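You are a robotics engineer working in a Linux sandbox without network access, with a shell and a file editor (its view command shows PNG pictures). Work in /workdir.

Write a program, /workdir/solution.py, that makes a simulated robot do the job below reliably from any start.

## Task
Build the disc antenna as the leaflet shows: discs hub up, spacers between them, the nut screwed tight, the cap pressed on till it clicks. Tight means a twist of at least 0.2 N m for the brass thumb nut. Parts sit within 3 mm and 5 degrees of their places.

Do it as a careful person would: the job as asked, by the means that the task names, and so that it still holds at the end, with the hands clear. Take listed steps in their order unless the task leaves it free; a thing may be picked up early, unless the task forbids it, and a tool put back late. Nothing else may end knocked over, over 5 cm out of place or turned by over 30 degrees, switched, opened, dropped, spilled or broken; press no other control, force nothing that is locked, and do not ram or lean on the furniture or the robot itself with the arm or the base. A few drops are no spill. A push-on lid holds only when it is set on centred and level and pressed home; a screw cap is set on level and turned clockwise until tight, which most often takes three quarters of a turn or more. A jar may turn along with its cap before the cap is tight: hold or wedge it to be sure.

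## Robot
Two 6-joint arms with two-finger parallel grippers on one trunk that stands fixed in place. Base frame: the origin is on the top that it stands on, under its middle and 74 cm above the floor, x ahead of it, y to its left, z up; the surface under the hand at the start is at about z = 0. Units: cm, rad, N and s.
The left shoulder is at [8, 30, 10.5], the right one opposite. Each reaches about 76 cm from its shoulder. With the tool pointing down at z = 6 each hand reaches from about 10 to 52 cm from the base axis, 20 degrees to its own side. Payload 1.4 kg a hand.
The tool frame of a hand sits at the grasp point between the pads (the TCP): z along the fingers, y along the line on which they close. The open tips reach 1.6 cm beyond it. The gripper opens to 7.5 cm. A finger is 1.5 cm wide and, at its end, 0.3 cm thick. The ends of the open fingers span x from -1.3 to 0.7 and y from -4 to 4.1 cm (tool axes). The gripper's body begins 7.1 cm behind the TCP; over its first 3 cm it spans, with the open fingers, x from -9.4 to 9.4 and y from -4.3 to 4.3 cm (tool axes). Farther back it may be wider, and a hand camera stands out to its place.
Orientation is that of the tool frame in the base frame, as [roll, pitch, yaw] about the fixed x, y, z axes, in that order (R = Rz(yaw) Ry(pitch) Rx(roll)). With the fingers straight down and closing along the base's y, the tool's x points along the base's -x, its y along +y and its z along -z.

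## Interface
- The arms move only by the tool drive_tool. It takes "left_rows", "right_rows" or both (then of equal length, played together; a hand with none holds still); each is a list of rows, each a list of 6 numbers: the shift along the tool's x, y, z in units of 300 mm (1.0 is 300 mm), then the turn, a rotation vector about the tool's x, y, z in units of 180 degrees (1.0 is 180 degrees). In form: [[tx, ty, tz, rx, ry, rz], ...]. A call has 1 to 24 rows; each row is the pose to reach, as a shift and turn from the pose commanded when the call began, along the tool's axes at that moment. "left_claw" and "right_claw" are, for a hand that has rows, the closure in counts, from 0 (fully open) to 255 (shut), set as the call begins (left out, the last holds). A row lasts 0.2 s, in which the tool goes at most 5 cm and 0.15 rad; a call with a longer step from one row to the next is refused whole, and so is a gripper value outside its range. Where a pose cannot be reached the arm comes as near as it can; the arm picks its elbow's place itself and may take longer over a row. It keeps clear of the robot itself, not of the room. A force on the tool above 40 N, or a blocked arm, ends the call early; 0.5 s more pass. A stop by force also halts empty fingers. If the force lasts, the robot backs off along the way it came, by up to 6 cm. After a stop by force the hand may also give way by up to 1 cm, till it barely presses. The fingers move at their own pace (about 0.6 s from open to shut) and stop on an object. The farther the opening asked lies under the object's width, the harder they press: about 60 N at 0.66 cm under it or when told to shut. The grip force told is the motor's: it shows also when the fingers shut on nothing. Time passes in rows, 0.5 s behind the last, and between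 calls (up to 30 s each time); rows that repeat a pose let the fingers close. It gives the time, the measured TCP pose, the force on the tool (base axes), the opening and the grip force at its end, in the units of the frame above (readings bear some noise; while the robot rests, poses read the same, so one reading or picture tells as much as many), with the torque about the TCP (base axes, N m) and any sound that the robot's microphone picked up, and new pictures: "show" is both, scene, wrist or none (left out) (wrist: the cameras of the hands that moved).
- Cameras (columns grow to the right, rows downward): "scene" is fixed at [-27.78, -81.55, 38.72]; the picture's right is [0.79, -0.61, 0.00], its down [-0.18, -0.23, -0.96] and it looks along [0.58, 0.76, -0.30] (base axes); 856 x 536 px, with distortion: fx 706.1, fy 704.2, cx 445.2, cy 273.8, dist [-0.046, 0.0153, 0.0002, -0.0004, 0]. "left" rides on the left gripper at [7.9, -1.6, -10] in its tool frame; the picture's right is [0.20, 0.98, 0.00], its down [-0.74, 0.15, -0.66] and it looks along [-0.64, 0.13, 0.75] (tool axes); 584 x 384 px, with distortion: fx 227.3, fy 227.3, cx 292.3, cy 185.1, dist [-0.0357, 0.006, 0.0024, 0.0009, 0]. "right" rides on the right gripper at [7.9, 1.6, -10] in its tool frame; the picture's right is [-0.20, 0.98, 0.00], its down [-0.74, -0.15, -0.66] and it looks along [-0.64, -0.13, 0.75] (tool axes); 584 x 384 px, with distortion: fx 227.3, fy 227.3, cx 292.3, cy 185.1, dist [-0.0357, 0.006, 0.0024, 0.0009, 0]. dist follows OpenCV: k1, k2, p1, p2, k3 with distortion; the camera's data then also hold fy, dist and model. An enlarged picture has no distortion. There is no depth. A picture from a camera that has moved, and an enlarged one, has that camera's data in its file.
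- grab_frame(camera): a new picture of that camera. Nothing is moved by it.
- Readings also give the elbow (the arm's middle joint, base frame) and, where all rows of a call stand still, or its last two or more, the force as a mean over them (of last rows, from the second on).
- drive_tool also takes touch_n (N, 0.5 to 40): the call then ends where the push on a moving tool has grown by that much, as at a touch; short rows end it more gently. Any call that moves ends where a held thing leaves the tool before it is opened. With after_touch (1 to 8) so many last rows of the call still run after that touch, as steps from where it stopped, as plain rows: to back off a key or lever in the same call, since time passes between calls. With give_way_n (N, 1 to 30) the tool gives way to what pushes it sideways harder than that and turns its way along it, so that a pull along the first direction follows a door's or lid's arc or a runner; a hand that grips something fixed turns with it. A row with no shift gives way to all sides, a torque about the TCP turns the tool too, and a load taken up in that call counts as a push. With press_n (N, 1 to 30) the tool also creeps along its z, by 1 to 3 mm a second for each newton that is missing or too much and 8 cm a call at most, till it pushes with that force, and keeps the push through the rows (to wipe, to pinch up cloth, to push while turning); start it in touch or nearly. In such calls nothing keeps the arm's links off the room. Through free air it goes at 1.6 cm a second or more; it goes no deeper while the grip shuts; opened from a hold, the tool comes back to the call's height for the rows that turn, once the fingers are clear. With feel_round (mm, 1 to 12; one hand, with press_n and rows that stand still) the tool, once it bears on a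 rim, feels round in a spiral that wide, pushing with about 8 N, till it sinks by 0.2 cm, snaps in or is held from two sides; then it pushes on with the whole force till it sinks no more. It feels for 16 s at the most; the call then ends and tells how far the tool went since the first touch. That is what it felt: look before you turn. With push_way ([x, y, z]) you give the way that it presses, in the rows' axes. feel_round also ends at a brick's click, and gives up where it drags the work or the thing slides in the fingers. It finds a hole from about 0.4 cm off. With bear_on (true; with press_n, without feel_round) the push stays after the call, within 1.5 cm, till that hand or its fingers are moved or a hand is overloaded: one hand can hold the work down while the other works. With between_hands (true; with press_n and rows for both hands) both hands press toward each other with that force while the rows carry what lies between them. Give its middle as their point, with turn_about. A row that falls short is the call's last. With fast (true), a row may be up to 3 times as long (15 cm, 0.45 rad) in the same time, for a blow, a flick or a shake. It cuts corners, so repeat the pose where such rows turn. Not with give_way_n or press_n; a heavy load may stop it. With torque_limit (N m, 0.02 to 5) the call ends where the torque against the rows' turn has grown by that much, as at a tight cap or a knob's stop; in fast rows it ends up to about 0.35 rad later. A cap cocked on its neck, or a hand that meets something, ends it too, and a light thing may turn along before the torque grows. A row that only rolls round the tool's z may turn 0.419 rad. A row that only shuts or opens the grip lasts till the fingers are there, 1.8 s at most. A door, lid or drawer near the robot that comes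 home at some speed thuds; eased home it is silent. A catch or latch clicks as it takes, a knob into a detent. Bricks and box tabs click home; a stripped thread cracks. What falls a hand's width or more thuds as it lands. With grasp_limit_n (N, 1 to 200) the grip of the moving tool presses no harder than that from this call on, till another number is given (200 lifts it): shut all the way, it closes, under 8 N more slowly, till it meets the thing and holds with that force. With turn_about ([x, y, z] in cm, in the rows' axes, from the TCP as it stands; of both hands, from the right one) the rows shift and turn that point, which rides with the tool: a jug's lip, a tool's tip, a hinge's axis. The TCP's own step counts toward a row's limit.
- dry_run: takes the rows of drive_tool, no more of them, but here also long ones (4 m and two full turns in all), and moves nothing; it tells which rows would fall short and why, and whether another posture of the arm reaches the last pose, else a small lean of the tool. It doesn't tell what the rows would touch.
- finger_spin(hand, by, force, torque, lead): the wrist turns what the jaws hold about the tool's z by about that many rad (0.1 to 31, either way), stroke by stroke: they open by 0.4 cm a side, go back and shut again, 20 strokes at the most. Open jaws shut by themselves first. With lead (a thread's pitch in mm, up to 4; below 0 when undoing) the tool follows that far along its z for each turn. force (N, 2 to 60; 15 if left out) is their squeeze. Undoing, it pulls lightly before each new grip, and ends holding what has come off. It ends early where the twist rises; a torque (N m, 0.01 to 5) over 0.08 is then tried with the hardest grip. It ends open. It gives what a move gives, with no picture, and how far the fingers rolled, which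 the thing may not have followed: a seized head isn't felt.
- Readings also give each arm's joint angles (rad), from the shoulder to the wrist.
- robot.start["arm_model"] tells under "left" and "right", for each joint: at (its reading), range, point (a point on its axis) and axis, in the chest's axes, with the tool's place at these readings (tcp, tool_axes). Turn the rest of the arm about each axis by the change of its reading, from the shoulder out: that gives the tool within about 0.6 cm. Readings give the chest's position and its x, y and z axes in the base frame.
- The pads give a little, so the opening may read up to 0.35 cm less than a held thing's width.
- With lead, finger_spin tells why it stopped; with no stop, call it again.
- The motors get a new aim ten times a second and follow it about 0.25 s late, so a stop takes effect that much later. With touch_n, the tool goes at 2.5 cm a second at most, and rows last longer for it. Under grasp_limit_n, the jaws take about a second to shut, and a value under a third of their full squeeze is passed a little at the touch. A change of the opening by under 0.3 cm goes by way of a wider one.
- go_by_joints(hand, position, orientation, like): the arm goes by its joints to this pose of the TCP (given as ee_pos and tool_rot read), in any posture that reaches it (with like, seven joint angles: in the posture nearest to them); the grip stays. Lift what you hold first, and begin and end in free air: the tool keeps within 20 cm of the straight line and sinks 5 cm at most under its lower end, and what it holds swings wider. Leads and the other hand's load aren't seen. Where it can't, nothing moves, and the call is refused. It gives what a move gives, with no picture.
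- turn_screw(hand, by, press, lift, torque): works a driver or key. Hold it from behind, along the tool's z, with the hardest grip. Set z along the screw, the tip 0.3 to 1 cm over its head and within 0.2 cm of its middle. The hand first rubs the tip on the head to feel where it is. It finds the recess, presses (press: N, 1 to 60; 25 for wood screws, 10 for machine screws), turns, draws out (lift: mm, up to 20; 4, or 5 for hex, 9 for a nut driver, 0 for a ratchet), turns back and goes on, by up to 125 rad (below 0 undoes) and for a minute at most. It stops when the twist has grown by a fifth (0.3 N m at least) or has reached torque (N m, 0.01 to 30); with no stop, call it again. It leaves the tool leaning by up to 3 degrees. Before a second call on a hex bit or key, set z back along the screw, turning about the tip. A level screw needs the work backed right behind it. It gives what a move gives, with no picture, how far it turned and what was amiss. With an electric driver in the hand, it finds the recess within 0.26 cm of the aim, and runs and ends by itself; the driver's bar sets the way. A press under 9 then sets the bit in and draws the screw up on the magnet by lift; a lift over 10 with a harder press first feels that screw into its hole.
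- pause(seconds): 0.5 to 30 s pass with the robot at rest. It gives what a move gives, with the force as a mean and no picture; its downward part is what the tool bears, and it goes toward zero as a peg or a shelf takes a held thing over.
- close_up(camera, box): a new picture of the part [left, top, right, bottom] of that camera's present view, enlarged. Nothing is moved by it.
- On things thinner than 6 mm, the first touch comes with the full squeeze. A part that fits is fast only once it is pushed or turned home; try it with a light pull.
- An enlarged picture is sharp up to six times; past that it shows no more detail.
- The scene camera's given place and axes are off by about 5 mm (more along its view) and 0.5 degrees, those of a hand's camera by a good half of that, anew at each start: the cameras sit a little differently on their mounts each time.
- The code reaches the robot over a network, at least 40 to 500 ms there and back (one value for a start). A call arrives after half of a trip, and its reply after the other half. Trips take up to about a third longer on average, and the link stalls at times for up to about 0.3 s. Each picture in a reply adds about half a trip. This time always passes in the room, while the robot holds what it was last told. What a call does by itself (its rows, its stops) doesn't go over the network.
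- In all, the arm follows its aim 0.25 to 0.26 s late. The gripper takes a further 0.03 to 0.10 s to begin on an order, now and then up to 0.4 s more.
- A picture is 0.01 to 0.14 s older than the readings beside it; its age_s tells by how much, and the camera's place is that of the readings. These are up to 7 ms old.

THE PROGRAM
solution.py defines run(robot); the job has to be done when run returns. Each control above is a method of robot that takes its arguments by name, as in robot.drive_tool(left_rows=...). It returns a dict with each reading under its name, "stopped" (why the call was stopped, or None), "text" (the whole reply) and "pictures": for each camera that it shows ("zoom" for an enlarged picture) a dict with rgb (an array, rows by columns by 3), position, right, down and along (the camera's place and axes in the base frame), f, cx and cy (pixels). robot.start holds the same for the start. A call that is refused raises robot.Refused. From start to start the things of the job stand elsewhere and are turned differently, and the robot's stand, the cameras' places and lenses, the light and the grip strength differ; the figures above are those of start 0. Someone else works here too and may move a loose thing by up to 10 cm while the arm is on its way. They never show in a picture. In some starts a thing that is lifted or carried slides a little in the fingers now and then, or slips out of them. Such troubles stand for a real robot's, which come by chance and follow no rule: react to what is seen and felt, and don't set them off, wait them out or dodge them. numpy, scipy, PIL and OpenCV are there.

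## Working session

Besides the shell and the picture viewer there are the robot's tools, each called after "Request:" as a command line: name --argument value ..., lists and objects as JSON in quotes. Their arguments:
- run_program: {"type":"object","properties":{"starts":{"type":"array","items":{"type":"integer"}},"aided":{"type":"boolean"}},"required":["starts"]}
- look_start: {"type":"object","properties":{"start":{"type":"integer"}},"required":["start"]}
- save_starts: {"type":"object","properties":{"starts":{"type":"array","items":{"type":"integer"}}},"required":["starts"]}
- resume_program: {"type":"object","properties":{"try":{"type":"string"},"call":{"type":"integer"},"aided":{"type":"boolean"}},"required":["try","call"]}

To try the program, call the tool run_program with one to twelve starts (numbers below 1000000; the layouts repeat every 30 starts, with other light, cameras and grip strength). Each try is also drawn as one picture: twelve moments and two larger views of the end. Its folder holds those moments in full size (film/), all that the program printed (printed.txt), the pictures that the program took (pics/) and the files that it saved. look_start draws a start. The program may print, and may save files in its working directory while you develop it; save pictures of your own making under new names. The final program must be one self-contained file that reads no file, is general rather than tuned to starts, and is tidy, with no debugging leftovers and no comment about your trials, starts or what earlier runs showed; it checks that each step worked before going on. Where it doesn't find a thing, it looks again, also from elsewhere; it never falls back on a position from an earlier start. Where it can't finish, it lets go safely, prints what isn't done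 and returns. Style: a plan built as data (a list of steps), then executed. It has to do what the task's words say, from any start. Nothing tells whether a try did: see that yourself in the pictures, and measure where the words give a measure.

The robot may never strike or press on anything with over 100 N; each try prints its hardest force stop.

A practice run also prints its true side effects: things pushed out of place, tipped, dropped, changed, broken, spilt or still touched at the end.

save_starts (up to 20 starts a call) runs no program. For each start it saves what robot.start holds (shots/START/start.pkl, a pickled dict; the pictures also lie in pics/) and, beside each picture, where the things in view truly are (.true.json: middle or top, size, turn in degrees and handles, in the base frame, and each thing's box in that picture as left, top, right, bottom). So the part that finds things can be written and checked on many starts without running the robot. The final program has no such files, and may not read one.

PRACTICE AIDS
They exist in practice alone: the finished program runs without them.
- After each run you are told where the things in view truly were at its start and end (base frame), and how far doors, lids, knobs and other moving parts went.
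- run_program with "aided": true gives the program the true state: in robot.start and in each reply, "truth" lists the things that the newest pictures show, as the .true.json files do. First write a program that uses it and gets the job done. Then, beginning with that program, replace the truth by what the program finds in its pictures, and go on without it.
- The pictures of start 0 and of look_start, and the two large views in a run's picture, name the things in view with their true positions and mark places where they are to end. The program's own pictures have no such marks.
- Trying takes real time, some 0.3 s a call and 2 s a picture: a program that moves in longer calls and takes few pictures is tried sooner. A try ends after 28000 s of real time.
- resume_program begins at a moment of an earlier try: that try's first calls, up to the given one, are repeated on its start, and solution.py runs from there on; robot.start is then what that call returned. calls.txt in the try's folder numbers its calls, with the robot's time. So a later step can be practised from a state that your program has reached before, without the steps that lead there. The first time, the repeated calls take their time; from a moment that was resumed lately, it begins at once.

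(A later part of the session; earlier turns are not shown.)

```bash
cd /workdir && cat src/d_job.py | sed -n 1,450p
```

```text
# ---------------------------------------------------------------- the bench

class Bench:
    """What stands where, how the hands get round it, and how they look at it."""

    LOOKOUTS = [(22, 30, 0.0), (34, 30, 0.0), (25, 30, -0.9), (24, 38, 0.6), (33, 24, -0.5), (33, 39, 0.4),
                (22, 30, -1.4)]
    PARKED = (22, 38, 0.5)

    def __init__(self, robot):
        self.arms = {side: Arm(robot, side) for side in ("left", "right")}
        self.stack = []
        self.attempt = 0
        self.foot_seen = self.foot_known = False
        self.rod_known = set()
        self.upset, self.tried = set(), []

    def other(self, arm):
        return self.arms["left" if arm.side == "right" else "right"]

    def seat(self):
        """The height of the top of what is on the rod."""
        return self.stack[-1][1] + self.stack[-1][0].solid.height if self.stack else COLLAR_TOP

    def antenna(self, arm):
        """The antenna as far as it is built and where it was last seen, as posts."""
        posts = [(7.0, FOOT_TOP), (0.4, ROD_TOP)]
        posts += [(max(cone[:2]), level + cone[3]) for kind, level in self.stack for cone in kind.solid.cones]
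        return [(*arm.rod[:2], radius, top) for radius, top in posts] if self.foot_seen else []

    # -------- getting round

    def room_at(self, arm, joints, width, posts):
        """How much room an arm has from the robot itself and from some posts."""
        hand, forearm = arm.balls(joints, width)
        whole, other = np.vstack([hand, forearm]), self.other(arm)
        bases = [(each.root[0], each.root[1] + y, radius, top) for each in (arm, other)
                 for y, radius, top in ((0, 6.0, 14.0), (-7, 4.6, 6.0), (7, 4.6, 6.0))]
        return min(room_beside(hand, bases), room_beside(whole, [(0, 0, 3.5, 80), *posts]),
                   room_between(whole, np.vstack(other.balls(other.joints, other.width))))

    def room(self, arm, pose, width, posts=()):
        """The room at a pose; negative where the arm can't be there."""
        joints, reached = arm.joints_for(pose, spare=0.04)
        return self.room_at(arm, joints, width, posts) if reached else -9.0

    def risen(self, arm, pose):
        """A pose above another, in which the whole hand is higher than the rod."""
        bearing = arm.bearing(pose[:3, 3])
        out = np.clip(norm((pose[:3, 3] - arm.root)[:2]), 25, 38)
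        return pose_of(arm.root + heading(bearing) * out + UP * 24.5, leaning(bearing, 35 * DEG))

    def go(self, arm, *poses, opening=None):
        """Go a long way, over the top or round by the outside if the antenna is in between."""
        here, goal, posts = arm.pose, poses[0], self.antenna(arm) + [(0, 0, 200, FOOT_TOP)]
        up, down, outside = self.risen(arm, here), self.risen(arm, goal), self.lookout(arm, self.PARKED)
        best = (-99.0, None)
        for via in ([], [up], [down], [up, down], [outside], [up, outside], [outside, down]):
            path = arm.route(*via, *poses)
            rooms = [self.room_at(arm, joints, max(arm.width, opening or 0), posts) for joints in [arm.joints] + path]
            best = max(best, (min(rooms) - min(rooms[0], rooms[-1], 3.0), path), key=lambda pair: pair[0])
            if best[0] > -0.5:
                break
        if via: note('  go via', len(via), 'room %.1f' % best[0])  # DEBUG
        if best[0] < -3.5:
            raise Trouble(f"the {arm.side} arm finds no free way")
        arm.require(arm.drive(best[1], True, opening=opening))

    def lookout(self, arm, place):
        """The pose from which a hand looks over the bench at a place, or the nearest to it that the arm can take."""
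        x, y, azimuth = place
        pose = pose_of([x, y * arm.sign, 16.5], leaning(azimuth * arm.sign, 0.1))
        return arm.pose_at(arm.joints_for(pose, spare=0.07)[0])

    def park(self, arm):
        self.go(arm, self.lookout(arm, self.PARKED), opening=None if arm.load else 0.2)

    def withdraw(self, arm):
        """Rise clear of whatever the hand is at."""
        near = self.foot_seen and norm((arm.pose[:3, 3] - arm.rod)[:2]) < 10 and arm.pose[2, 3] > 11
        rise = (ROD_TOP + 3.5 if near else 8.0) - arm.pose[2, 3]
        if rise > 0:
            arm.move(shifted(arm.pose, UP * rise))

    # -------- looking

    def surveys(self, arm, order):
        """Whole pictures from one lookout after the other."""
        for index in order:
            pose = self.lookout(arm, self.LOOKOUTS[index])
            if self.room(arm, pose, 0, self.antenna(arm)) > 2.5:
                self.go(arm, pose, opening=None if arm.load else 0.2)
                yield arm.look()

    def inspect(self, arm, part, spread, any_way=False):
        """Look closely at a loose part and note where it is. Tells whether it was there."""
        solid, part.flat = part.kind.solid, part.flat or any_way
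        guess, axis = (at_level(part.middle(), part.floor), UP) if part.flat else (part.base, part.axis)
        view = arm.look_at(np.vstack(solid.bodies(guess, axis)), 0.3 + spread)
        fit = find_solid(view, solid, guess, axis, spread + 0.3, 5 * DEG)
        if any_way:
            askew = part.kind.is_disc and find_upside_down(view, part, spread) or find_askew(view, part, spread)
            note('askew %.2f' % askew.score, askew.base - guess, askew.axis, 'upright %.2f' % fit.score)  # DEBUG
            tilted = abs(askew.axis[2]) < np.cos(12 * DEG) and askew.score > fit.score + 0.06
            if askew.score > 0.65 and (tilted or solid.radius > 1):
                fit, part.flat = askew, False
        overlay('inspect', view, [(solid, fit)])  # DEBUG
        note('inspect', part.kind.name, 'score %.2f' % fit.score, fit.base - guess, np.cross(UP, fit.axis)[:2] / DEG, part.flat)  # DEBUG
        if fit.score >= 0.57 and not part.kind.has_colour(view, fit): note('WRONG COLOUR')  # DEBUG
        if fit.score < (0.57 if spread > 1 else 0.47) or not part.kind.has_colour(view, fit):
            return False
        if part.flat and not part.kind.is_disc and spread > 1:
            if fit_solid(view, SMALL_PLATE, fit.base, fit.axis, 0.1, 1 * DEG, 5).score > 0.65:
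                note('a plate is under it')  # DEBUG
                return False
            part.around += pegs_beside(view, solid, fit.base)
        if part.flat:
            fit = arm.learn(fit, solid, part.floor, part.kind.axis_sd)
        if fit:
            part.base, part.axis = fit.base, UP if part.flat else fit.axis
        return bool(fit)

    def tried_at(self, place):
        """The azimuths from which a part has been tried for here in vain, within the present step."""
        return [degrees for other, degrees in self.tried if norm((other - place)[:2]) < 1.5]

    def find_part(self, arm, kind):
        """A loose part of this kind, or None. Doubtful sightings count only once no clear one is to be had.

        The more attempts have failed, the more doubtful and the farther off they may be.
        """
        zeal = self.attempt // 2
        for order, most_doubt in ((range(3), 1.15), (range(len(self.LOOKOUTS)), np.inf)):
            for view in self.surveys(arm, order):
                view.block([Solid([(radius, radius, top - 1.2, top)]).bodies(np.array([x, y, 0]), UP)[0]
                            for x, y, radius, top in self.antenna(arm)[2:]])
                plan = Map(view, 1.0)
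                sightings = plan.sightings(2.5 + zeal)
                ranked = sorted(((doubt + 0.55 * len(self.tried_at(place)[:2]), place) for doubt, other, place
                                 in sightings if other is kind and place[1] * arm.sign > -3 - 4 * zeal),
                                key=lambda pair: pair[0])
                for guess in [place for doubt, place in ranked if doubt < most_doubt][:3 + zeal]:
                    note('sighting', [s[0] for s in sightings if s[2] is guess and s[1] is kind][0], guess)  # DEBUG
                    part = Loose(kind, guess, guess[2], plan.surroundings(sightings, kind, guess))
                    if self.inspect(arm, part, 1.5, kind in self.upset):
                        return part
        return None

    def check_held(self, arm, spread, trust=0.0):
        """See how the part lies in the fingers. Gives how far it has slid.

        Its range shows poorly, so unless it has slid, that is changed only as far as it is trusted.
        """
        kind, guess = arm.load, arm.held.carried(arm.pose)
        if arm.width < kind.width - 0.6:
            raise Trouble(f"the fingers are shut to {arm.width} cm: the {kind.name} is not between them")
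        for spread, turn_sd in ((spread, min(5, 3 * DEG / kind.axis_sd) * DEG), (1.2, 15 * DEG)):
            view = arm.look_at(np.vstack(kind.solid.bodies(guess.base, guess.axis)), spread)
            fit = find_solid(view, kind.solid, guess.base, guess.axis, spread, turn_sd)
            overlay('held', view, [(kind.solid, fit)])  # DEBUG
            new = fit.carried(inverse(view.tool))  # DEBUG
            note('held score %.2f' % fit.score, new.base, new.base - arm.held.base, np.cross(arm.held.axis, new.axis) / DEG, arm.width)  # DEBUG
            if fit.score > 0.55:
                held = fit.carried(inverse(view.tool))
                sight, moved = unit(arm.held.base - arm.mount[:3, 3]), held.base - arm.held.base
                slid = norm(np.cross(sight, moved))
                if slid < (0.25 if trust else 0.1):
                    held.base = held.base - sight * (moved @ sight) * (1 - trust)
                arm.held = held
                return slid
        raise Trouble(f"the {kind.name} is not seen upright in the fingers")

    def look_past_load(self, arm, points, margin):
        view = arm.look_at(points, margin)
        if arm.load:
            held = arm.held.carried(view.tool)
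            view.block(arm.load.solid.bodies(held.base, held.axis), 6)
        return view

    def see_thread(self, arm, spread):
        """Find the rod's tip by the thread, after a wide look closely too. Gives it with its direction, or None."""
        fit = Fit(arm.rod, UP)
        for spread in [spread] + [0.8] * (spread > 2):
            tip = fit.base
            view = self.look_past_load(arm, [tip, tip - 3 * UP], 0.2 + 0.7 * spread)
            if self.stack:
                kind, level = self.stack[-1]
                view.block(kind.solid.bodies(tip - UP * (ROD_TOP - level), UP)[-1:], 0)
            fit = find_rod(view, tip, UP, spread)
            overlay('rod', view, [(ROD_END, fit or Fit(tip, UP))])  # DEBUG
            frame = spin(UP * arm.bearing(tip))  # DEBUG
            note('rod', fit and ('score %.1f' % fit.score, (fit.base - tip) @ frame, np.cross(UP, fit.axis) @ frame / DEG))  # DEBUG
            if not fit:
                return None
        return arm.learn(fit, ROD_END, ROD_TOP, on_rod=True)

    def see_on_rod(self, arm, kind, level, spread):
        """Find a part that should sit on the rod at this level. Gives the rod's tip and direction, or None."""
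        guess = at_level(arm.rod, level)
        view = self.look_past_load(arm, np.vstack(kind.solid.bodies(guess, UP)), 0.2 + 0.7 * spread)
        fit = find_solid(view, kind.solid, guess, UP, spread, 2 * DEG)
        overlay('onrod', view, [(kind.solid, fit)])  # DEBUG
        frame = spin(UP * arm.bearing(guess))  # DEBUG
        note('on rod', kind.name, 'score %.2f' % fit.score, (fit.base - guess) @ frame, np.cross(UP, fit.axis) @ frame / DEG)  # DEBUG
        fit = fit.score > 0.5 and arm.learn(fit, kind.solid, level, kind.axis_sd, on_rod=True, level_sd=0.05)
        return Fit(fit.base + fit.axis * (ROD_TOP - level), fit.axis) if fit else None

    def see_tip(self, arm, spread):
        """Find the rod's tip by the thread or, once that is partly covered, by the topmost part."""
        if self.seat() < ROD_TOP - 3.5:
            return self.see_thread(arm, spread)
        return self.see_on_rod(arm, *self.stack[-1], spread)

    def see_shaft(self, arm, rod):
        """Set the rod right sideways by what shows of it under the held part."""
        length = min(ROD_TOP - self.seat() - 0.4, 3.0 + 1.3 * max(arm.load.solid.radius - 1, 0))
        shaft = Solid([(0.297, 0.297, -length, -0.35)], rims=False)
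        view = self.look_past_load(arm, [rod.base - UP * length, rod.base - UP * max(length - 4, 0)], 0.3)
        side = nodding(view, rod.base, rod.axis)[3:]
        fit = best_fit(fit_solid(view, shaft, rod.base + side * off, rod.axis, 0.1, 0.2 * DEG, 8)
                       for off in np.arange(-3, 4) * 0.12)
        overlay('shaft', view, [(shaft, fit)])  # DEBUG
        note('shaft score %.2f' % fit.score, (fit.base - rod.base) @ side)  # DEBUG
        return Fit(rod.base + side * ((fit.base - rod.base) @ side), rod.axis) if fit.score > 0.65 else rod

    def see_nut(self, arm, spread):
        """Find the nut on the rod, and note its height over the disc under it. Gives where it is, or None."""
        (kind, under), (_, level) = self.stack[-2:]
        guess = at_level(arm.rod, level)
        view = arm.look_at(np.vstack(NUT.solid.bodies(guess, UP) + kind.solid.bodies(at_level(guess, under), UP)), 0.5)
        nut = find_solid(view, NUT.solid, guess, UP, spread, 2 * DEG)
        view.block(NUT.solid.bodies(nut.base, nut.axis), 4)
        below = best_fit(fit_solid(view, kind.solid, nut.base - nut.axis * (kind.solid.height + gap), nut.axis,
                                   0.15, 0.5 * DEG, 8) for gap in np.arange(0, 0.9, 0.2))
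        overlay('nut', view, [(NUT.solid, nut), (kind.solid, below)])  # DEBUG
        note('nut %.2f disc %.2f gap %.2f (%.2f)' % (nut.score, below.score, (nut.base - below.base) @ nut.axis - kind.solid.height, self.nut_gap()), nut.base - guess)  # DEBUG
        if min(nut.score, below.score) > 0.55:
            self.note_nut(np.clip(under + (nut.base - below.base) @ nut.axis - level, -0.12, 0.12) * 0.4)
        fit = nut.score > 0.55 and arm.learn(nut, NUT.solid, self.stack[-1][1], NUT.axis_sd, on_rod=True, level_sd=0.05)
        return fit.base if fit else None

    def nut_gap(self):
        (kind, under), (_, level) = self.stack[-2:]
        return level - under - kind.solid.height

    def note_nut(self, rise):
        self.stack[-1] = (NUT, self.stack[-1][1] + max(rise, -self.nut_gap()))

    # -------- finding the antenna

    def find_foot(self, arm):
        best = (0.5, None)
        for each in (arm, self.other(arm)):
            for view in self.surveys(each, (2, 0, 1, 6)):
                best = max(best, Map(view, FOOT_TOP - 0.3).foot(), key=lambda pair: pair[0])
                note('foot', best)  # DEBUG
                if best[0] > 0.75:
                    break
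            self.park(each)
            if best[0] > 0.75:
                break
        if best[1] is None:
            raise Trouble("the antenna's foot is not in sight")
        for each in self.arms.values():
            each.expect_rod(best[1])
        self.foot_seen = self.foot_known = True

    def lose_rod(self, arm):
        arm.distrust()
        self.foot_known, self.rod_known = False, set()
        raise Trouble(f"the {arm.side} camera does not see the rod where it was")

    def lean_at_rod(self, arm):
        for lean in np.arange(32, 52, 2) * DEG:
            if arm.joints_for(pose_of(arm.rod + UP * 3.5, leaning(arm.bearing(arm.rod), lean)), spare=0.1)[1]:
                return lean
        raise Trouble(f"the {arm.side} arm does not reach the rod")

    def aside(self, arm, pose, distance):
        """A pose swung about the arm's base, toward the arm's own side."""
        return turn_about(arm.root, spin(UP * arm.sign * distance / norm((arm.rod - arm.root)[:2]))) @ pose

    def over_rod(self, arm):
        azimuth = arm.bearing(arm.rod)
        return pose_of(arm.rod + UP * 3.5 - heading(azimuth), leaning(azimuth, self.lean_at_rod(arm)))

    def meet_rod(self, arm):
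        """Find the rod, unless this hand knows it: from the side, from straight behind and from low down."""
        if not self.foot_known:
            self.find_foot(self.other(arm) if arm.load or self.attempt % 2 else arm)
        if arm.side in self.rod_known:
            return
        wide = 7 + (arm.load.solid.radius if arm.load else 0)
        self.go(arm, self.risen(arm, arm.pose))
        for side, spread in ((wide, 3.5), (wide + 4, 3.5), (wide + 2, 6.0)):
            self.go(arm, self.aside(arm, self.over_rod(arm), side))
            if self.see_tip(arm, spread):
                break
        else:
            self.lose_rod(arm)
        seen = 0
        for side, height in ((0, 0), (wide, 0), (wide, -6)):
            if (side or not arm.load) and (seen or not height):
                arm.require(arm.move(self.aside(arm, shifted(self.over_rod(arm), UP * height), side)))
                seen += self.see_tip(arm, 1.2) is not None
        arm.require(arm.move(self.aside(arm, self.over_rod(arm), wide + 1)))
        if not seen:
            self.lose_rod(arm)
        self.rod_known.add(arm.side)


# ---------------------------------------------------------------- the job

PLATE_LEAN = 55 * DEG


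def gripping(kind, base, azimuth, lean):
    """The pose in which the fingers take an upright part."""
    axes = leaning(azimuth, lean)
    return pose_of(base + UP * kind.grip_level - 0.15 * heading(azimuth) - axes @ PAD_CORNER, axes)


def taking(part, azimuth, lean, height=0.0):
    """The same for a loose part, which may be tilted, and so far up along its axis."""
    upright = gripping(part.kind, part.base + UP * height, azimuth, lean)
    return turn_about(part.base, swing(UP, part.axis)) @ upright


def pinching(part, azimuth, lean, tilt=90 * DEG):
    """The pose in which the very ends of the pads are on the middle of a part that rests on its floor so tilted."""
    axes, solid = leaning(azimuth, lean), part.kind.solid
    middle = at_level(part.middle(), part.floor + solid.middle * np.cos(tilt) + solid.radius * np.sin(tilt))
    return pose_of(middle - 1.25 * axes[:, 2], axes)


def under_plate(part, azimuth, roll, lift=0.0):
    """The pose in which the lower of the open fingers is under the plate of a disc that stands on its hub.

    With a lift, the finger has raised the plate's edge by so much.
    """
    axes = leaning(azimuth, PLATE_LEAN)
    edge = part.base - UP * PLATE - heading(azimuth) * part.kind.solid.radius
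    return pose_of(edge - axes @ [part.kind.width / 2 + 0.6 + lift, 0, 0.55], axes @ spin(UP * roll))


def descend(arm, goal, heights, way=UP, **limits):
    """Come down on a pose in stages. Tells whether nothing stopped the arm."""
    return all(arm.move(shifted(goal, way * height), **limits) for height in heights)


class Job(Bench):
    """The steps. Each can be taken up again after a trouble."""

    SEARCH = [(0, 0), (-0.24, 0), (-0.05, 0.19), (-0.05, -0.19), (0.24, 0), (-0.48, 0), (-0.3, 0.19), (-0.3, -0.19),
              (0.2, 0.19), (0.2, -0.19), (0.48, 0)]
    TIGHT, TWIST_WANTED, TWIST_LIMIT, IDLE_TWIST, PITCH = 0.2, 0.27, 0.36, 0.15, 0.1
    NUT_START, CAP_DEPTH = 0.55, 1.0

    def __init__(self, robot):
        super().__init__(robot)
        self.brought_by = None
        self.felt_on, self.top_seen, self.pressed_at = False, True, np.inf

    # -------- getting ready

    def learn_hand(self, arm, kind):
        if self.attempt:
            self.go(arm, self.lookout(arm, self.LOOKOUTS[self.attempt]), opening=7.5 - 0.8 * self.attempt)
        if not arm.find_own_fingers():
            raise Trouble(f"the {arm.side} camera does not make out its fingers")
        seen = 0
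        for view in self.surveys(arm, range(len(self.LOOKOUTS))):
            before = arm.pose
            for _, kind, base in sorted(Map(view, 1.0).sightings()[:6], key=lambda s: s[1].axis_sd)[:3]:
                seen += self.inspect(arm, Loose(kind, carry(arm.pose @ inverse(before), base), base[2]), 1.5)
            if seen >= 2:
                return self.park(arm)
        raise Trouble(f"the {arm.side} camera makes out no parts")

    def learn_rod(self, arm, kind):
        self.meet_rod(arm)
        self.park(arm)

    # -------- picking up

    def awkwardness(self, arm, part, pose):
        """How little room a hand has at a loose part, from the robot, the antenna, other things and the bench."""
        opening, joints = part.kind.width + 1.2, arm.joints_for(pose)[0]
        hand = np.vstack([arm.balls(joints, width)[0] for width in (part.kind.width, opening)])
        room = min(self.room(arm, shifted(pose, UP * height), opening, self.antenna(arm)) for height in (0, 6))
        lowest, outmost = (hand[:, 2] - hand[:, 3]).min(), (np.abs(hand[:, 1]) + hand[:, 3]).max()
        lacks = [2.0 - room, 1.5 * (1.0 - room_beside(hand, part.posts())), 5 * (part.floor - lowest),
                 outmost - BENCH_HALF, hand[-1, 0] + hand[-1, 3] - LEAFLET_FRONT]
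        return (np.maximum(lacks, 0) ** 2).sum()

    def ways_in(self, arm, part, pose_from, tried):
        """How awkward it is to come at a part from each azimuth. Those that were tried in vain count as more so."""
        radial = arm.bearing(part.base)
        return {degrees: self.awkwardness(arm, part, pose_from(radial + degrees * DEG)) + abs(degrees) / 200
                + sum(2 * np.exp(-((degrees - other) / 25) ** 2) for other in tried)
                for degrees in range(-100, 101, 10)}

    def look_again(self, arm, part, spread, any_way=False):
        if not self.inspect(arm, part, spread, any_way):
            raise Trouble(f"the {part.kind.name} is no longer seen where it was")

    def shut_on(self, arm, part, goal):
        """Come down beside a part, shut the fingers on it and lift it."""
        kind = part.kind
        arm.require(descend(arm, goal, [0.9, 0.4, 0], UP if part.is_lying() else part.axis))
        note('down', gap_between(goal, arm.pose) * [1, 1, 1, 57, 57, 57])  # DEBUG
        if part.is_lying() and 0.1 < arm.pose[2, 3] - goal[2, 3] < 0.7:
            goal = shifted(arm.pose, UP * 0.1)
            arm.require(arm.move(goal))
        if arm.pose[2, 3] > goal[2, 3] + 0.25:
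            arm.grip(kind.width + 0.3)
        if arm.pose[2, 3] > goal[2, 3] + 0.25:
            raise Trouble(f"the fingers do not get down beside the {kind.name}")
        held = Fit(part.base, part.axis).carried(inverse(arm.pose))
        shut = arm.grip(0)
        note('gripped', arm.width, arm.reply[arm.side + '_grasp_force'])  # DEBUG
        if not shut or not -0.45 < arm.width - kind.width < 0.1:
            raise Trouble(f"the fingers do not shut on the {kind.name}: they stand {arm.width} cm apart")
        arm.load, arm.held, arm.taken_from = kind, held, goal
        arm.require(arm.move(shifted(goal, UP * 1.5), step=0.5, free=False) and arm.move(shifted(goal, UP * 5)))

    def pick_up(self, arm, part):
        """Take a part so that it can be held level over the rod. Tells whether it is within reach."""
        kind, lean, before, degrees = part.kind, self.lean_at_rod(arm), self.tried, None
        tried = self.tried_at(part.base)
        for _ in range(3):
            costs = self.ways_in(arm, part, lambda azimuth: taking(part, azimuth, lean), tried)
            if min(costs.values()) > 20:
                return False
            if degrees is not None and costs[degrees] < min(costs.values()) + 0.3:
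                break
            degrees = min(costs, key=costs.get)
            note('azimuth', degrees, costs[degrees], 'lean', lean / DEG, np.array([p[:2] for p in part.around if p[2] < 0.3]).round(1).tolist()[:6])  # DEBUG
            azimuth, self.tried = arm.bearing(part.base) + degrees * DEG, before + [(part.base, degrees)]
            self.go(arm, shifted(taking(part, azimuth, lean), UP * 6), opening=kind.width + 1.2)
            self.look_again(arm, part, 1.5)
        above = kind.solid.height - kind.grip_level + 0.7
        arm.require(descend(arm, taking(part, azimuth, lean), [above + 1, above], part.axis))
        self.look_again(arm, part, 0.4)
        self.shut_on(arm, part, taking(part, azimuth, lean))
        self.tried = before
        self.check_held(arm, 0.4, trust=0.7 if kind.is_disc else 0.3)
        return True
```

```bash
cd /workdir && cat src/d_job.py | sed -n 450,880p
```

```text
        return True

    def best_pinch(self, arm, part):
        """How awkward it is to pinch a lying part, the turn from its axis, the lean, and whether it will then stand."""
        azimuth, either_way = np.arctan2(*part.axis[1::-1]), part.kind in (WHITE_SPACER, BLACK_SPACER)
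        ways = [(flip, lean * DEG, lean < 0 and (either_way or not flip))
                for flip in (0, np.pi) for lean in (-24, -19, -14, 5, 20)]
        return min((self.awkwardness(arm, part, pinching(part, azimuth + flip, lean)) + 5 * lean + 6 * (not stands),
                    flip, lean, stands) for flip, lean, stands in ways)

    def stand_up(self, arm, part):
        """Pinch a lying part with the fingers leaning back, and set it down with them leaning ahead.

        Where the arm can't lean back, the part is only turned to where it can. Tells whether the part was moved.
        """
        def pinch():
            return pinching(part, np.arctan2(*part.axis[1::-1]) + flip, lean)

        for any_way in (True, False):
            cost, flip, lean, stands = self.best_pinch(arm, part)
            note('stand up', cost, flip, lean / DEG, stands)  # DEBUG
            if cost > 25:
                return False
            self.go(arm, shifted(pinch(), UP * 6), opening=part.kind.width + 1.2)
            self.look_again(arm, part, 1.5, any_way)
            if not part.is_lying():
                return False
        arm.require(descend(arm, pinch(), [3.0, 2.0]))
        self.look_again(arm, part, 0.4)
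        self.shut_on(arm, part, pinch())
        azimuths = arm.bearing(part.base) + np.arange(-100, 101, 10) * DEG
        if stands:
            ways = [[pinching(part, azimuth, 45 * DEG, 45 * DEG + lean)] for azimuth in azimuths]
        else:
            ways = [[pinching(part, azimuth, lean), pinching(part, azimuth - flip, -24 * DEG)] for azimuth in azimuths]
        arm.taken_from = min(ways, key=lambda poses: sum(self.awkwardness(arm, part, pose) for pose in poses)
                             + angle(poses[0][:3, 0], arm.pose[:3, 0]) / 4)[0]
        self.put_back(arm)
        return True

    def turn_over(self, arm, part):
        """Pinch the plate of a disc that stands on its hub, roll the hand half round and lay the disc down again.

        Tells whether the disc was moved.
        """
        def is_free(azimuth, roll):
            return all(self.room(arm, shifted(under_plate(part, azimuth, roll), UP * rise - heading(azimuth) * back),
                                 opening, self.antenna(arm)) > 1 for rise, back in ((0, 0), (0, 2.5), (8, 0)))

        radial, opening, ways = arm.bearing(part.base), part.kind.width + 1.2, []
        for roll in (-90 * DEG, 90 * DEG):
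            costs = self.ways_in(arm, part, lambda azimuth: under_plate(part, azimuth, roll), self.tried_at(part.base))
            ways.append(min((cost + 20 * (not is_free(radial + degrees * DEG, roll)), degrees, roll)
                            for degrees, cost in costs.items()))
        note('turn over', np.array(ways).ravel())  # DEBUG
        if max(ways)[0] >= 20:
            return False
        self.tried = self.tried + [(part.base, min(ways)[1])]
        take, give = [(radial + degrees * DEG, roll) for _, degrees, roll in sorted(ways)]
        lift = 2 * part.kind.solid.radius * np.cos(PLATE_LEAN) - 0.5 - opening / 2
        self.go(arm, shifted(under_plate(part, *take), UP * 6), opening=opening)
        self.look_again(arm, part, 1.5)
        arm.require(descend(arm, shifted(under_plate(part, *take), -heading(take[0]) * 1.8), [2.0, 1.0]))
        self.look_again(arm, part, 0.4)
        arm.require(descend(arm, under_plate(part, *take), [1.8, 0.9, 0], -heading(take[0]), free=False))
        note('under', gap_between(under_plate(part, *take), arm.pose) * [1, 1, 1, 57, 57, 57], arm.reply[arm.side + '_force'])  # DEBUG
        arm.require(arm.move(under_plate(part, *take, lift), step=0.3, free=False) and arm.grip(0))
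        arm.require(arm.move(shifted(under_plate(part, *take, lift), UP * 8)))
        note('pinched', arm.width)  # DEBUG
        if not 0.03 < arm.width < 0.4:
            raise Trouble(f"the fingers do not hold the {part.kind.name} by its plate: they stand {arm.width} cm apart")
        self.go(arm, shifted(under_plate(part, *give, lift), UP * 8))
        arm.require(descend(arm, under_plate(part, *give, lift), [2.0, 1.0, 0.3]) and arm.grip(opening))
        arm.require(descend(arm, shifted(under_plate(part, *give), UP * 0.2), [0, 1.0, 2.5], -heading(give[0])))
        self.withdraw(arm)
        return True

    def fetch(self, arm, kind):
        """Get a part into this hand or, if it doesn't find one, into the other. Gives that hand."""
        hands, set_right = (arm, self.other(arm)), self.turn_over if kind.is_disc else self.stand_up
        for hand in hands:
            if hand.load is kind:
                return hand
        for hand in hands:
            part = self.find_part(hand, kind)
            for _ in range(2):
                if part and part.is_lying() and set_right(hand, part):
                    part = self.find_part(hand, kind)
            if part and not part.is_lying() and self.pick_up(hand, part):
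                return hand
            self.park(hand)
        raise Trouble(f"no {kind.name} is in sight and in reach")

    def put_back(self, arm):
        """Set what a hand holds down where it came from."""
        self.go(arm, shifted(arm.taken_from, UP * 6))
        descend(arm, arm.taken_from, [2.0, 1.0, 0.4, 0.05], touch_n=15)
        self.release(arm)
        self.withdraw(arm)

    def release(self, arm):
        arm.grip(arm.load.width + 1.1)
        arm.load = arm.held = None

    # -------- threading

    def on_rod(self, arm, rod):
        """The pose in which the held part's underside is on the rod's tip, and in line with it."""
        axes = leaning(arm.bearing(arm.rod), np.arctan2(-arm.held.axis[0], -arm.held.axis[2]))
        axes = swing(axes @ arm.held.axis, rod.axis) @ axes
        return pose_of(rod.base - axes @ arm.held.base, axes)

    def line_up(self, arm):
        """Bring the held part to just over the rod's tip. Gives the rod as last seen."""
        def beside(height):
            return self.aside(arm, shifted(self.on_rod(arm, Fit(arm.rod, UP)), UP * height), 6.7)

        self.meet_rod(arm)
        arm.allow_creep(0.1)
        self.go(arm, self.risen(arm, arm.pose), beside(1.6))
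        self.check_held(arm, 0.4)
        if not self.see_tip(arm, 1.0) and not self.see_tip(arm, 2.5):
            self.lose_rod(arm)
        if self.room(arm, shifted(self.on_rod(arm, Fit(arm.rod, UP)), UP * 0.6), arm.width) < 0:
            raise Trouble(f"the {arm.load.name} lies so in the fingers that the arm can't hold it level over the rod")
        if self.seat() < ROD_TOP - 3.5:
            arm.require(arm.move(beside(-4.5)))
            self.see_tip(arm, 0.5)
            arm.require(arm.move(beside(1.8)))
        rod = Fit(arm.rod, UP)
        self.brought_by = arm
        arm.require(descend(arm, self.on_rod(arm, rod), [1.8, 1.3]))
        if arm.load.solid.radius < 3:
            rod = self.see_tip(arm, 0.5) or rod
        arm.require(descend(arm, self.on_rod(arm, rod), [0.9, 0.55, 0.25]))
        self.check_held(arm, 0.3)
        if not arm.load.is_disc:
            rod = self.see_tip(arm, 0.3) or rod
        return rod if self.seat() > ROD_TOP - 2 else self.see_shaft(arm, rod)

    def start_on_rod(self, arm):
        """Get the rod's tip into the held part, feeling round for it if need be. Gives the pose at the tip."""
        rod, turn = self.line_up(arm), spin(UP * arm.bearing(arm.rod))
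        for index, (ahead, left) in enumerate(self.SEARCH):
            goal = shifted(self.on_rod(arm, rod), turn @ [ahead - arm.overreach, left, 0])
            arm.require(descend(arm, goal, [1.0, 0.6, 0.25] if index else [0.15]))
            descend(arm, goal, [-0.1, -0.4, -0.7], free=False, touch_n=20)
            off = gap_between(goal, arm.pose)[:3] @ turn
            note('enter', (ahead, left), (gap_between(goal, arm.pose).reshape(2, 3) @ turn).ravel() * [1, 1, 1, 57, 57, 57], arm.reply[arm.side + '_force'] @ turn, arm.overreach)  # DEBUG
            if off[2] < -0.4 and norm(off[:2] + [ahead, left]) < 0.62 and self.check_held(arm, 0.3) < 0.2:
                arm.overreach = np.clip(arm.overreach - 0.5 * (ahead + off[0]), -0.2, 0.3)
                return goal
            note('MISSED')  # DEBUG
            arm.require(arm.move(shifted(arm.pose, UP * 1.2)))
            self.check_held(arm, 0.4)
        raise Trouble(f"the {arm.load.name} does not go over the rod's tip")

    def lower(self, arm, goal, depth):
        """Slide the held part so far down the rod."""
        descend(arm, goal, np.linspace(-0.7, -depth, int(depth / 1.5) + 2)[1:], free=False, touch_n=20)
        note('lowered', depth, goal[2, 3] - arm.pose[2, 3], arm.reply[arm.side + '_force'])  # DEBUG
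        if goal[2, 3] - arm.pose[2, 3] < depth - 0.6 or arm.width < arm.load.width - 0.6:
            raise Trouble(f"the {arm.load.name} does not slide down the rod with the hand")

    def back_off(self, arm):
        """Take the open fingers back from the rod."""
        back = -heading(arm.azimuth())
        away = shifted(arm.pose, UP + back)
        arm.require(arm.move(away, shifted(away, UP * 1.5 + back * 4)))

    def is_seated(self, arm, kind, level):
        """Whether a part is seen on the rod at this level, from where the hand is or from lower down beside it."""
        arm.allow_creep(0.1)
        if self.see_on_rod(arm, kind, level, 0.8):
            return True
        azimuth = arm.bearing(arm.rod)
        for side, height, back in ((10, 4, 2), (9, 8, 1), (7, 11, 0)):
            point = at_level(arm.rod, min(level + height, ROD_TOP + 3)) - heading(azimuth) * back
            pose = self.aside(arm, pose_of(point, leaning(azimuth, self.lean_at_rod(arm))), side)
            if self.room(arm, pose, arm.width, self.antenna(arm)) > 1.8:
                self.go(arm, pose)
                if self.see_on_rod(arm, kind, level, 0.6):
                    return True
        return False

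    def has_arrived(self, kind, level):
        """Whether a part that left the fingers over the rod is in its place; if so, it is noted there.

        Glare can hide a part. If it was felt to slide down, the level of the next one then vouches for it.
        """
        arm = self.brought_by
        if not arm or arm.load:
            return False
        self.meet_rod(arm)
        seen = self.is_seated(arm, kind, level)
        self.park(arm)
        arrived = seen or self.felt_on and self.top_seen and kind not in (NUT, CAP)
        if arrived:
            self.stack.append((kind, level))
            self.top_seen = seen
        self.brought_by, self.felt_on = None, False
        return arrived

    def leave_on_rod(self, arm, level):
        """Let go of a part that was felt to go over the rod, and see it come to its place."""
        kind, self.felt_on = arm.load, True
        self.release(arm)
        self.back_off(arm)
        if not self.has_arrived(kind, level):
            raise Trouble(f"the {kind.name} is not seen in its place on the rod")

    def put_on(self, arm, kind):
        level = self.seat() + (self.NUT_START if kind is NUT else 0)
        if not self.has_arrived(kind, level):
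            arm = self.fetch(arm, kind)
            self.lower(arm, self.start_on_rod(arm), min(ROD_TOP - level - (0 if kind is NUT else 0.15), 6.5))
            self.leave_on_rod(arm, level)

    # -------- the nut and the cap

    @staticmethod
    def at_top(kind, base, azimuth, lean):
        """The pose in which the fingers take the topmost part on the rod."""
        return shifted(gripping(kind, base, azimuth, lean), -0.15 * UP - 0.2 * heading(azimuth))

    def reach_for_top(self, arm, azimuth, lean):
        """Put the open fingers round the topmost part on the rod."""
        kind, level = self.stack[-1]
        above = shifted(self.at_top(kind, at_level(arm.rod, level), azimuth, lean), UP * 3.0)
        self.go(arm, self.risen(arm, arm.pose), self.aside(arm, above, 5), above, opening=kind.width + 1.2)
        arm.allow_creep(0.2)
        if not self.see_tip(arm, 0.9):
            self.lose_rod(arm)
        arm.require(descend(arm, self.at_top(kind, at_level(arm.rod, level), azimuth, lean), [1.5, 0]))

    def best_stroke(self, arm):
        """How good it is, the azimuths through which a hand can turn the nut clockwise, and the lean for that."""
        def easy(pose):
            return arm.joints_for(pose)[0][2] > 0.72 and self.room(arm, pose, NUT.width + 1.2) > 1.5

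        base, strokes = at_level(arm.rod, self.stack[-1][1]), [(-99, [], 0.0)]
        azimuths = arm.bearing(base) + np.arange(9, -10, -1) * 5 * DEG
        for lean in np.array([34, 38, 42, 46]) * DEG:
            runs, count = ndimage.label([easy(self.at_top(NUT, base, azimuth, lean)) for azimuth in azimuths])
            strokes += [((runs == run).sum() - lean / DEG / 2, azimuths[runs == run], lean)
                        for run in range(1, count + 1) if (runs == run).sum() >= 5]
        return max(strokes, key=lambda stroke: stroke[0])

    def stroke(self, arm, azimuths, lean):
        """Turn back with open fingers, take the nut and turn it. Yields the twist after each quarter of the way."""
        def poses(base, azimuths):
            return [self.at_top(NUT, base, azimuth, lean) for azimuth in azimuths]

        arm.require(arm.move(*poses(at_level(arm.rod, self.stack[-1][1]),
                                    np.linspace(arm.azimuth(azimuths[0]), azimuths[0], len(azimuths))[1:])))
        arm.allow_creep(0.15)
        base = self.see_nut(arm, 0.5)
        base = self.see_nut(arm, 1.0) if base is None else base
        if base is None:
            raise Trouble("the nut is not seen between the fingers")
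        arm.require(arm.move(*poses(base, azimuths[:1])))
        if not arm.grip(0) or arm.width < NUT.width - 0.5:
            raise Trouble(f"the fingers do not shut on the nut: they stand {arm.width} cm apart")
        for piece in np.array_split(azimuths[1:], 4):
            free = arm.move(*poses(base - UP * 0.03, piece), free=False, torque_limit=self.TWIST_LIMIT + 0.1)
            if not free and "torque" in str(arm.reply["stopped"]):
                yield np.inf
                return
            arm.require(free)
            self.note_nut(-self.PITCH * len(piece) * 5 / 360)
            yield arm.twist(base)

    def tighten(self, arm, kind):
        arm = max((arm, self.other(arm)), key=lambda each: self.best_stroke(each)[0] + 2 * (each is arm))
        self.meet_rod(arm)
        _, azimuths, lean = self.best_stroke(arm)
        note('stroke', arm.side, len(azimuths), lean / DEG)  # DEBUG
        if not len(azimuths):
            raise Trouble("neither hand has room to turn the nut")
        self.reach_for_top(arm, azimuths.mean(), lean)
        idle, felt, most, firm = [[] for _ in range(4)], 0.0, 0.0, 0
        for _ in range(int(3600 * DEG / np.ptp(azimuths))):
            for readings, twist in zip(idle, self.stroke(arm, azimuths, lean)):
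                before = felt
                felt = min(twist - np.median(readings or [self.IDLE_TWIST]), self.TWIST_LIMIT)
                note('twist', twist, felt, 'gap', self.nut_gap(), arm.width)  # DEBUG
                if self.nut_gap() < 0.1:
                    most = max(most, (before + felt) / 2)
                    firm += felt > self.TIGHT
                elif twist < np.inf:
                    readings.append(twist)
                if most >= self.TWIST_WANTED:
                    break
            arm.grip(NUT.width + 1.2)
            if most >= self.TWIST_WANTED or firm >= 8:
                break
        arm.require(arm.move(*[self.at_top(NUT, at_level(arm.rod, self.stack[-1][1]), azimuth, lean)
                               for azimuth in np.linspace(arm.azimuth(azimuths[0]), azimuths.mean(), 10)]))
        self.back_off(arm)
        self.park(arm)
        for each in self.arms.values():
            each.allow_creep(1.0)
        if most < self.TIGHT + 0.03:
            raise Trouble(f"the nut stands {self.nut_gap():.2f} cm over the disc and took {most:.2f} N m at most")

    def has_clicked(self):
        """Whether the cap has been heard to snap on, and not to pop off since."""
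        sounds = sorted(sound for arm in self.arms.values() for sound in arm.sounds if sound[0] > self.pressed_at)
        return re.findall("snap|click|pop", " ".join(text for _, text in sounds))[-1:] in (["snap"], ["click"])

    def press_home(self, arm, start):
        """Push down from a pose bit by bit till it clicks, and ease off again."""
        for depth in np.arange(0, 2.0, 0.3):
            free = arm.move(shifted(start, -UP * depth), free=False)
            note('press', depth, start[2, 3] - arm.pose[2, 3], arm.reply[arm.side + '_force'], arm.width)  # DEBUG
            if self.has_clicked() or not free:
                break
        arm.move(shifted(arm.pose, -UP * 0.1), free=False)

    def press_on(self, arm, kind):
        level = ROD_TOP - self.CAP_DEPTH
        if self.stack[-1][0] is not kind and not self.has_arrived(kind, level):
            arm = self.fetch(arm, kind)
            self.pressed_at = arm.reply["t"]
            self.press_home(arm, shifted(self.start_on_rod(arm), -UP * self.CAP_DEPTH))
            self.leave_on_rod(arm, level)
        if not self.has_clicked():
            arm = min(self.arms.values(), key=lambda each: norm(each.rod - each.root))
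            self.meet_rod(arm)
            self.reach_for_top(arm, arm.bearing(arm.rod), self.lean_at_rod(arm))
            arm.require(arm.grip(0))
            self.press_home(arm, arm.pose)
            arm.grip(kind.width + 1.2)
            self.back_off(arm)
            self.park(arm)
        if not self.has_clicked():
            raise Trouble(f"the {kind.name} has not clicked")

    # -------- after a trouble

    def regroup(self):
        """Get both hands clear. What they hold askew, or have failed with twice, is put back."""
        for arm in self.arms.values():
            if arm.load and arm.width < arm.load.width - 0.6:
                arm.load = arm.held = None
            if not arm.load and arm.width > 0.6:
                arm.grip(min(arm.width + 1.0, 7.5))
            self.withdraw(arm)
        for arm in self.arms.values():
            self.park(arm)
        for arm in self.arms.values():
            if arm.load and (self.attempt % 2 == 0 or not self.is_held(arm)):
                self.put_back(arm)
                self.park(arm)

    def is_held(self, arm):
        try:
            self.check_held(arm, 0.6)
        except Trouble:
            return False
        return angle(arm.held.axis, -UP) < 55 * DEG

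    def let_go(self):
        for arm in self.arms.values():
            if arm.load:
                self.put_back(arm)
                self.park(arm)


# ---------------------------------------------------------------- the plan

ATTEMPTS = 6
PLAN = [
    ("learn the left hand's errors", Job.learn_hand, "left", None),
    ("learn the right hand's errors", Job.learn_hand, "right", None),
    ("find the rod with the left hand", Job.learn_rod, "left", None),
    ("find the rod with the right hand", Job.learn_rod, "right", None),
    ("put on the large silver disc", Job.put_on, "left", LARGE_DISC),
    ("put on the first white spacer", Job.put_on, "right", WHITE_SPACER),
    ("put on the copper disc", Job.put_on, "left", COPPER_DISC),
    ("put on the second white spacer", Job.put_on, "right", WHITE_SPACER),
    ("put on the gold disc", Job.put_on, "left", GOLD_DISC),
    ("put on the first black spacer", Job.put_on, "right", BLACK_SPACER),
    ("put on the first small silver disc", Job.put_on, "left", SMALL_DISC),
    ("put on the second black spacer", Job.put_on, "right", BLACK_SPACER),
    ("put on the second small silver disc", Job.put_on, "left", SMALL_DISC),
    ("put on the third black spacer", Job.put_on, "right", BLACK_SPACER),
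    ("put on the third small silver disc", Job.put_on, "right", SMALL_DISC),
    ("put on the nut", Job.put_on, "right", NUT),
    ("screw the nut tight", Job.tighten, "right", NUT),
    ("press on the cap till it clicks", Job.press_on, "right", CAP),
]


def carry_out(job, step, troubles):
    """Do a step, trying anew after each trouble. Tells whether it is done."""
    text, action, side, kind = step
    job.brought_by, job.tried = None, []
    for job.attempt in range(ATTEMPTS):
        try:
            if job.attempt:
                job.regroup()
            action(job, job.arms[side], kind)
            return True
        except troubles as trouble:
            print(f"{text}: {trouble}")
            job.upset.add(kind)
    return False


def give_up(job, steps, troubles):
    """Get the hands clear and empty, and tell which steps are left."""
    for action in (job.regroup, job.let_go):
        try:
            action()
        except troubles as trouble:
            print(f"while letting go: {trouble}")
    print("Not done: " + "; ".join(text for text, *_ in steps) + ".")


def run(robot):
    job, troubles = Job(robot), (Trouble, robot.Refused, ValueError, cv2.error)
    for index, step in enumerate(PLAN):
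        if not carry_out(job, step, troubles):
            return give_up(job, PLAN[index:], troubles)
    print("The antenna is built.")
```

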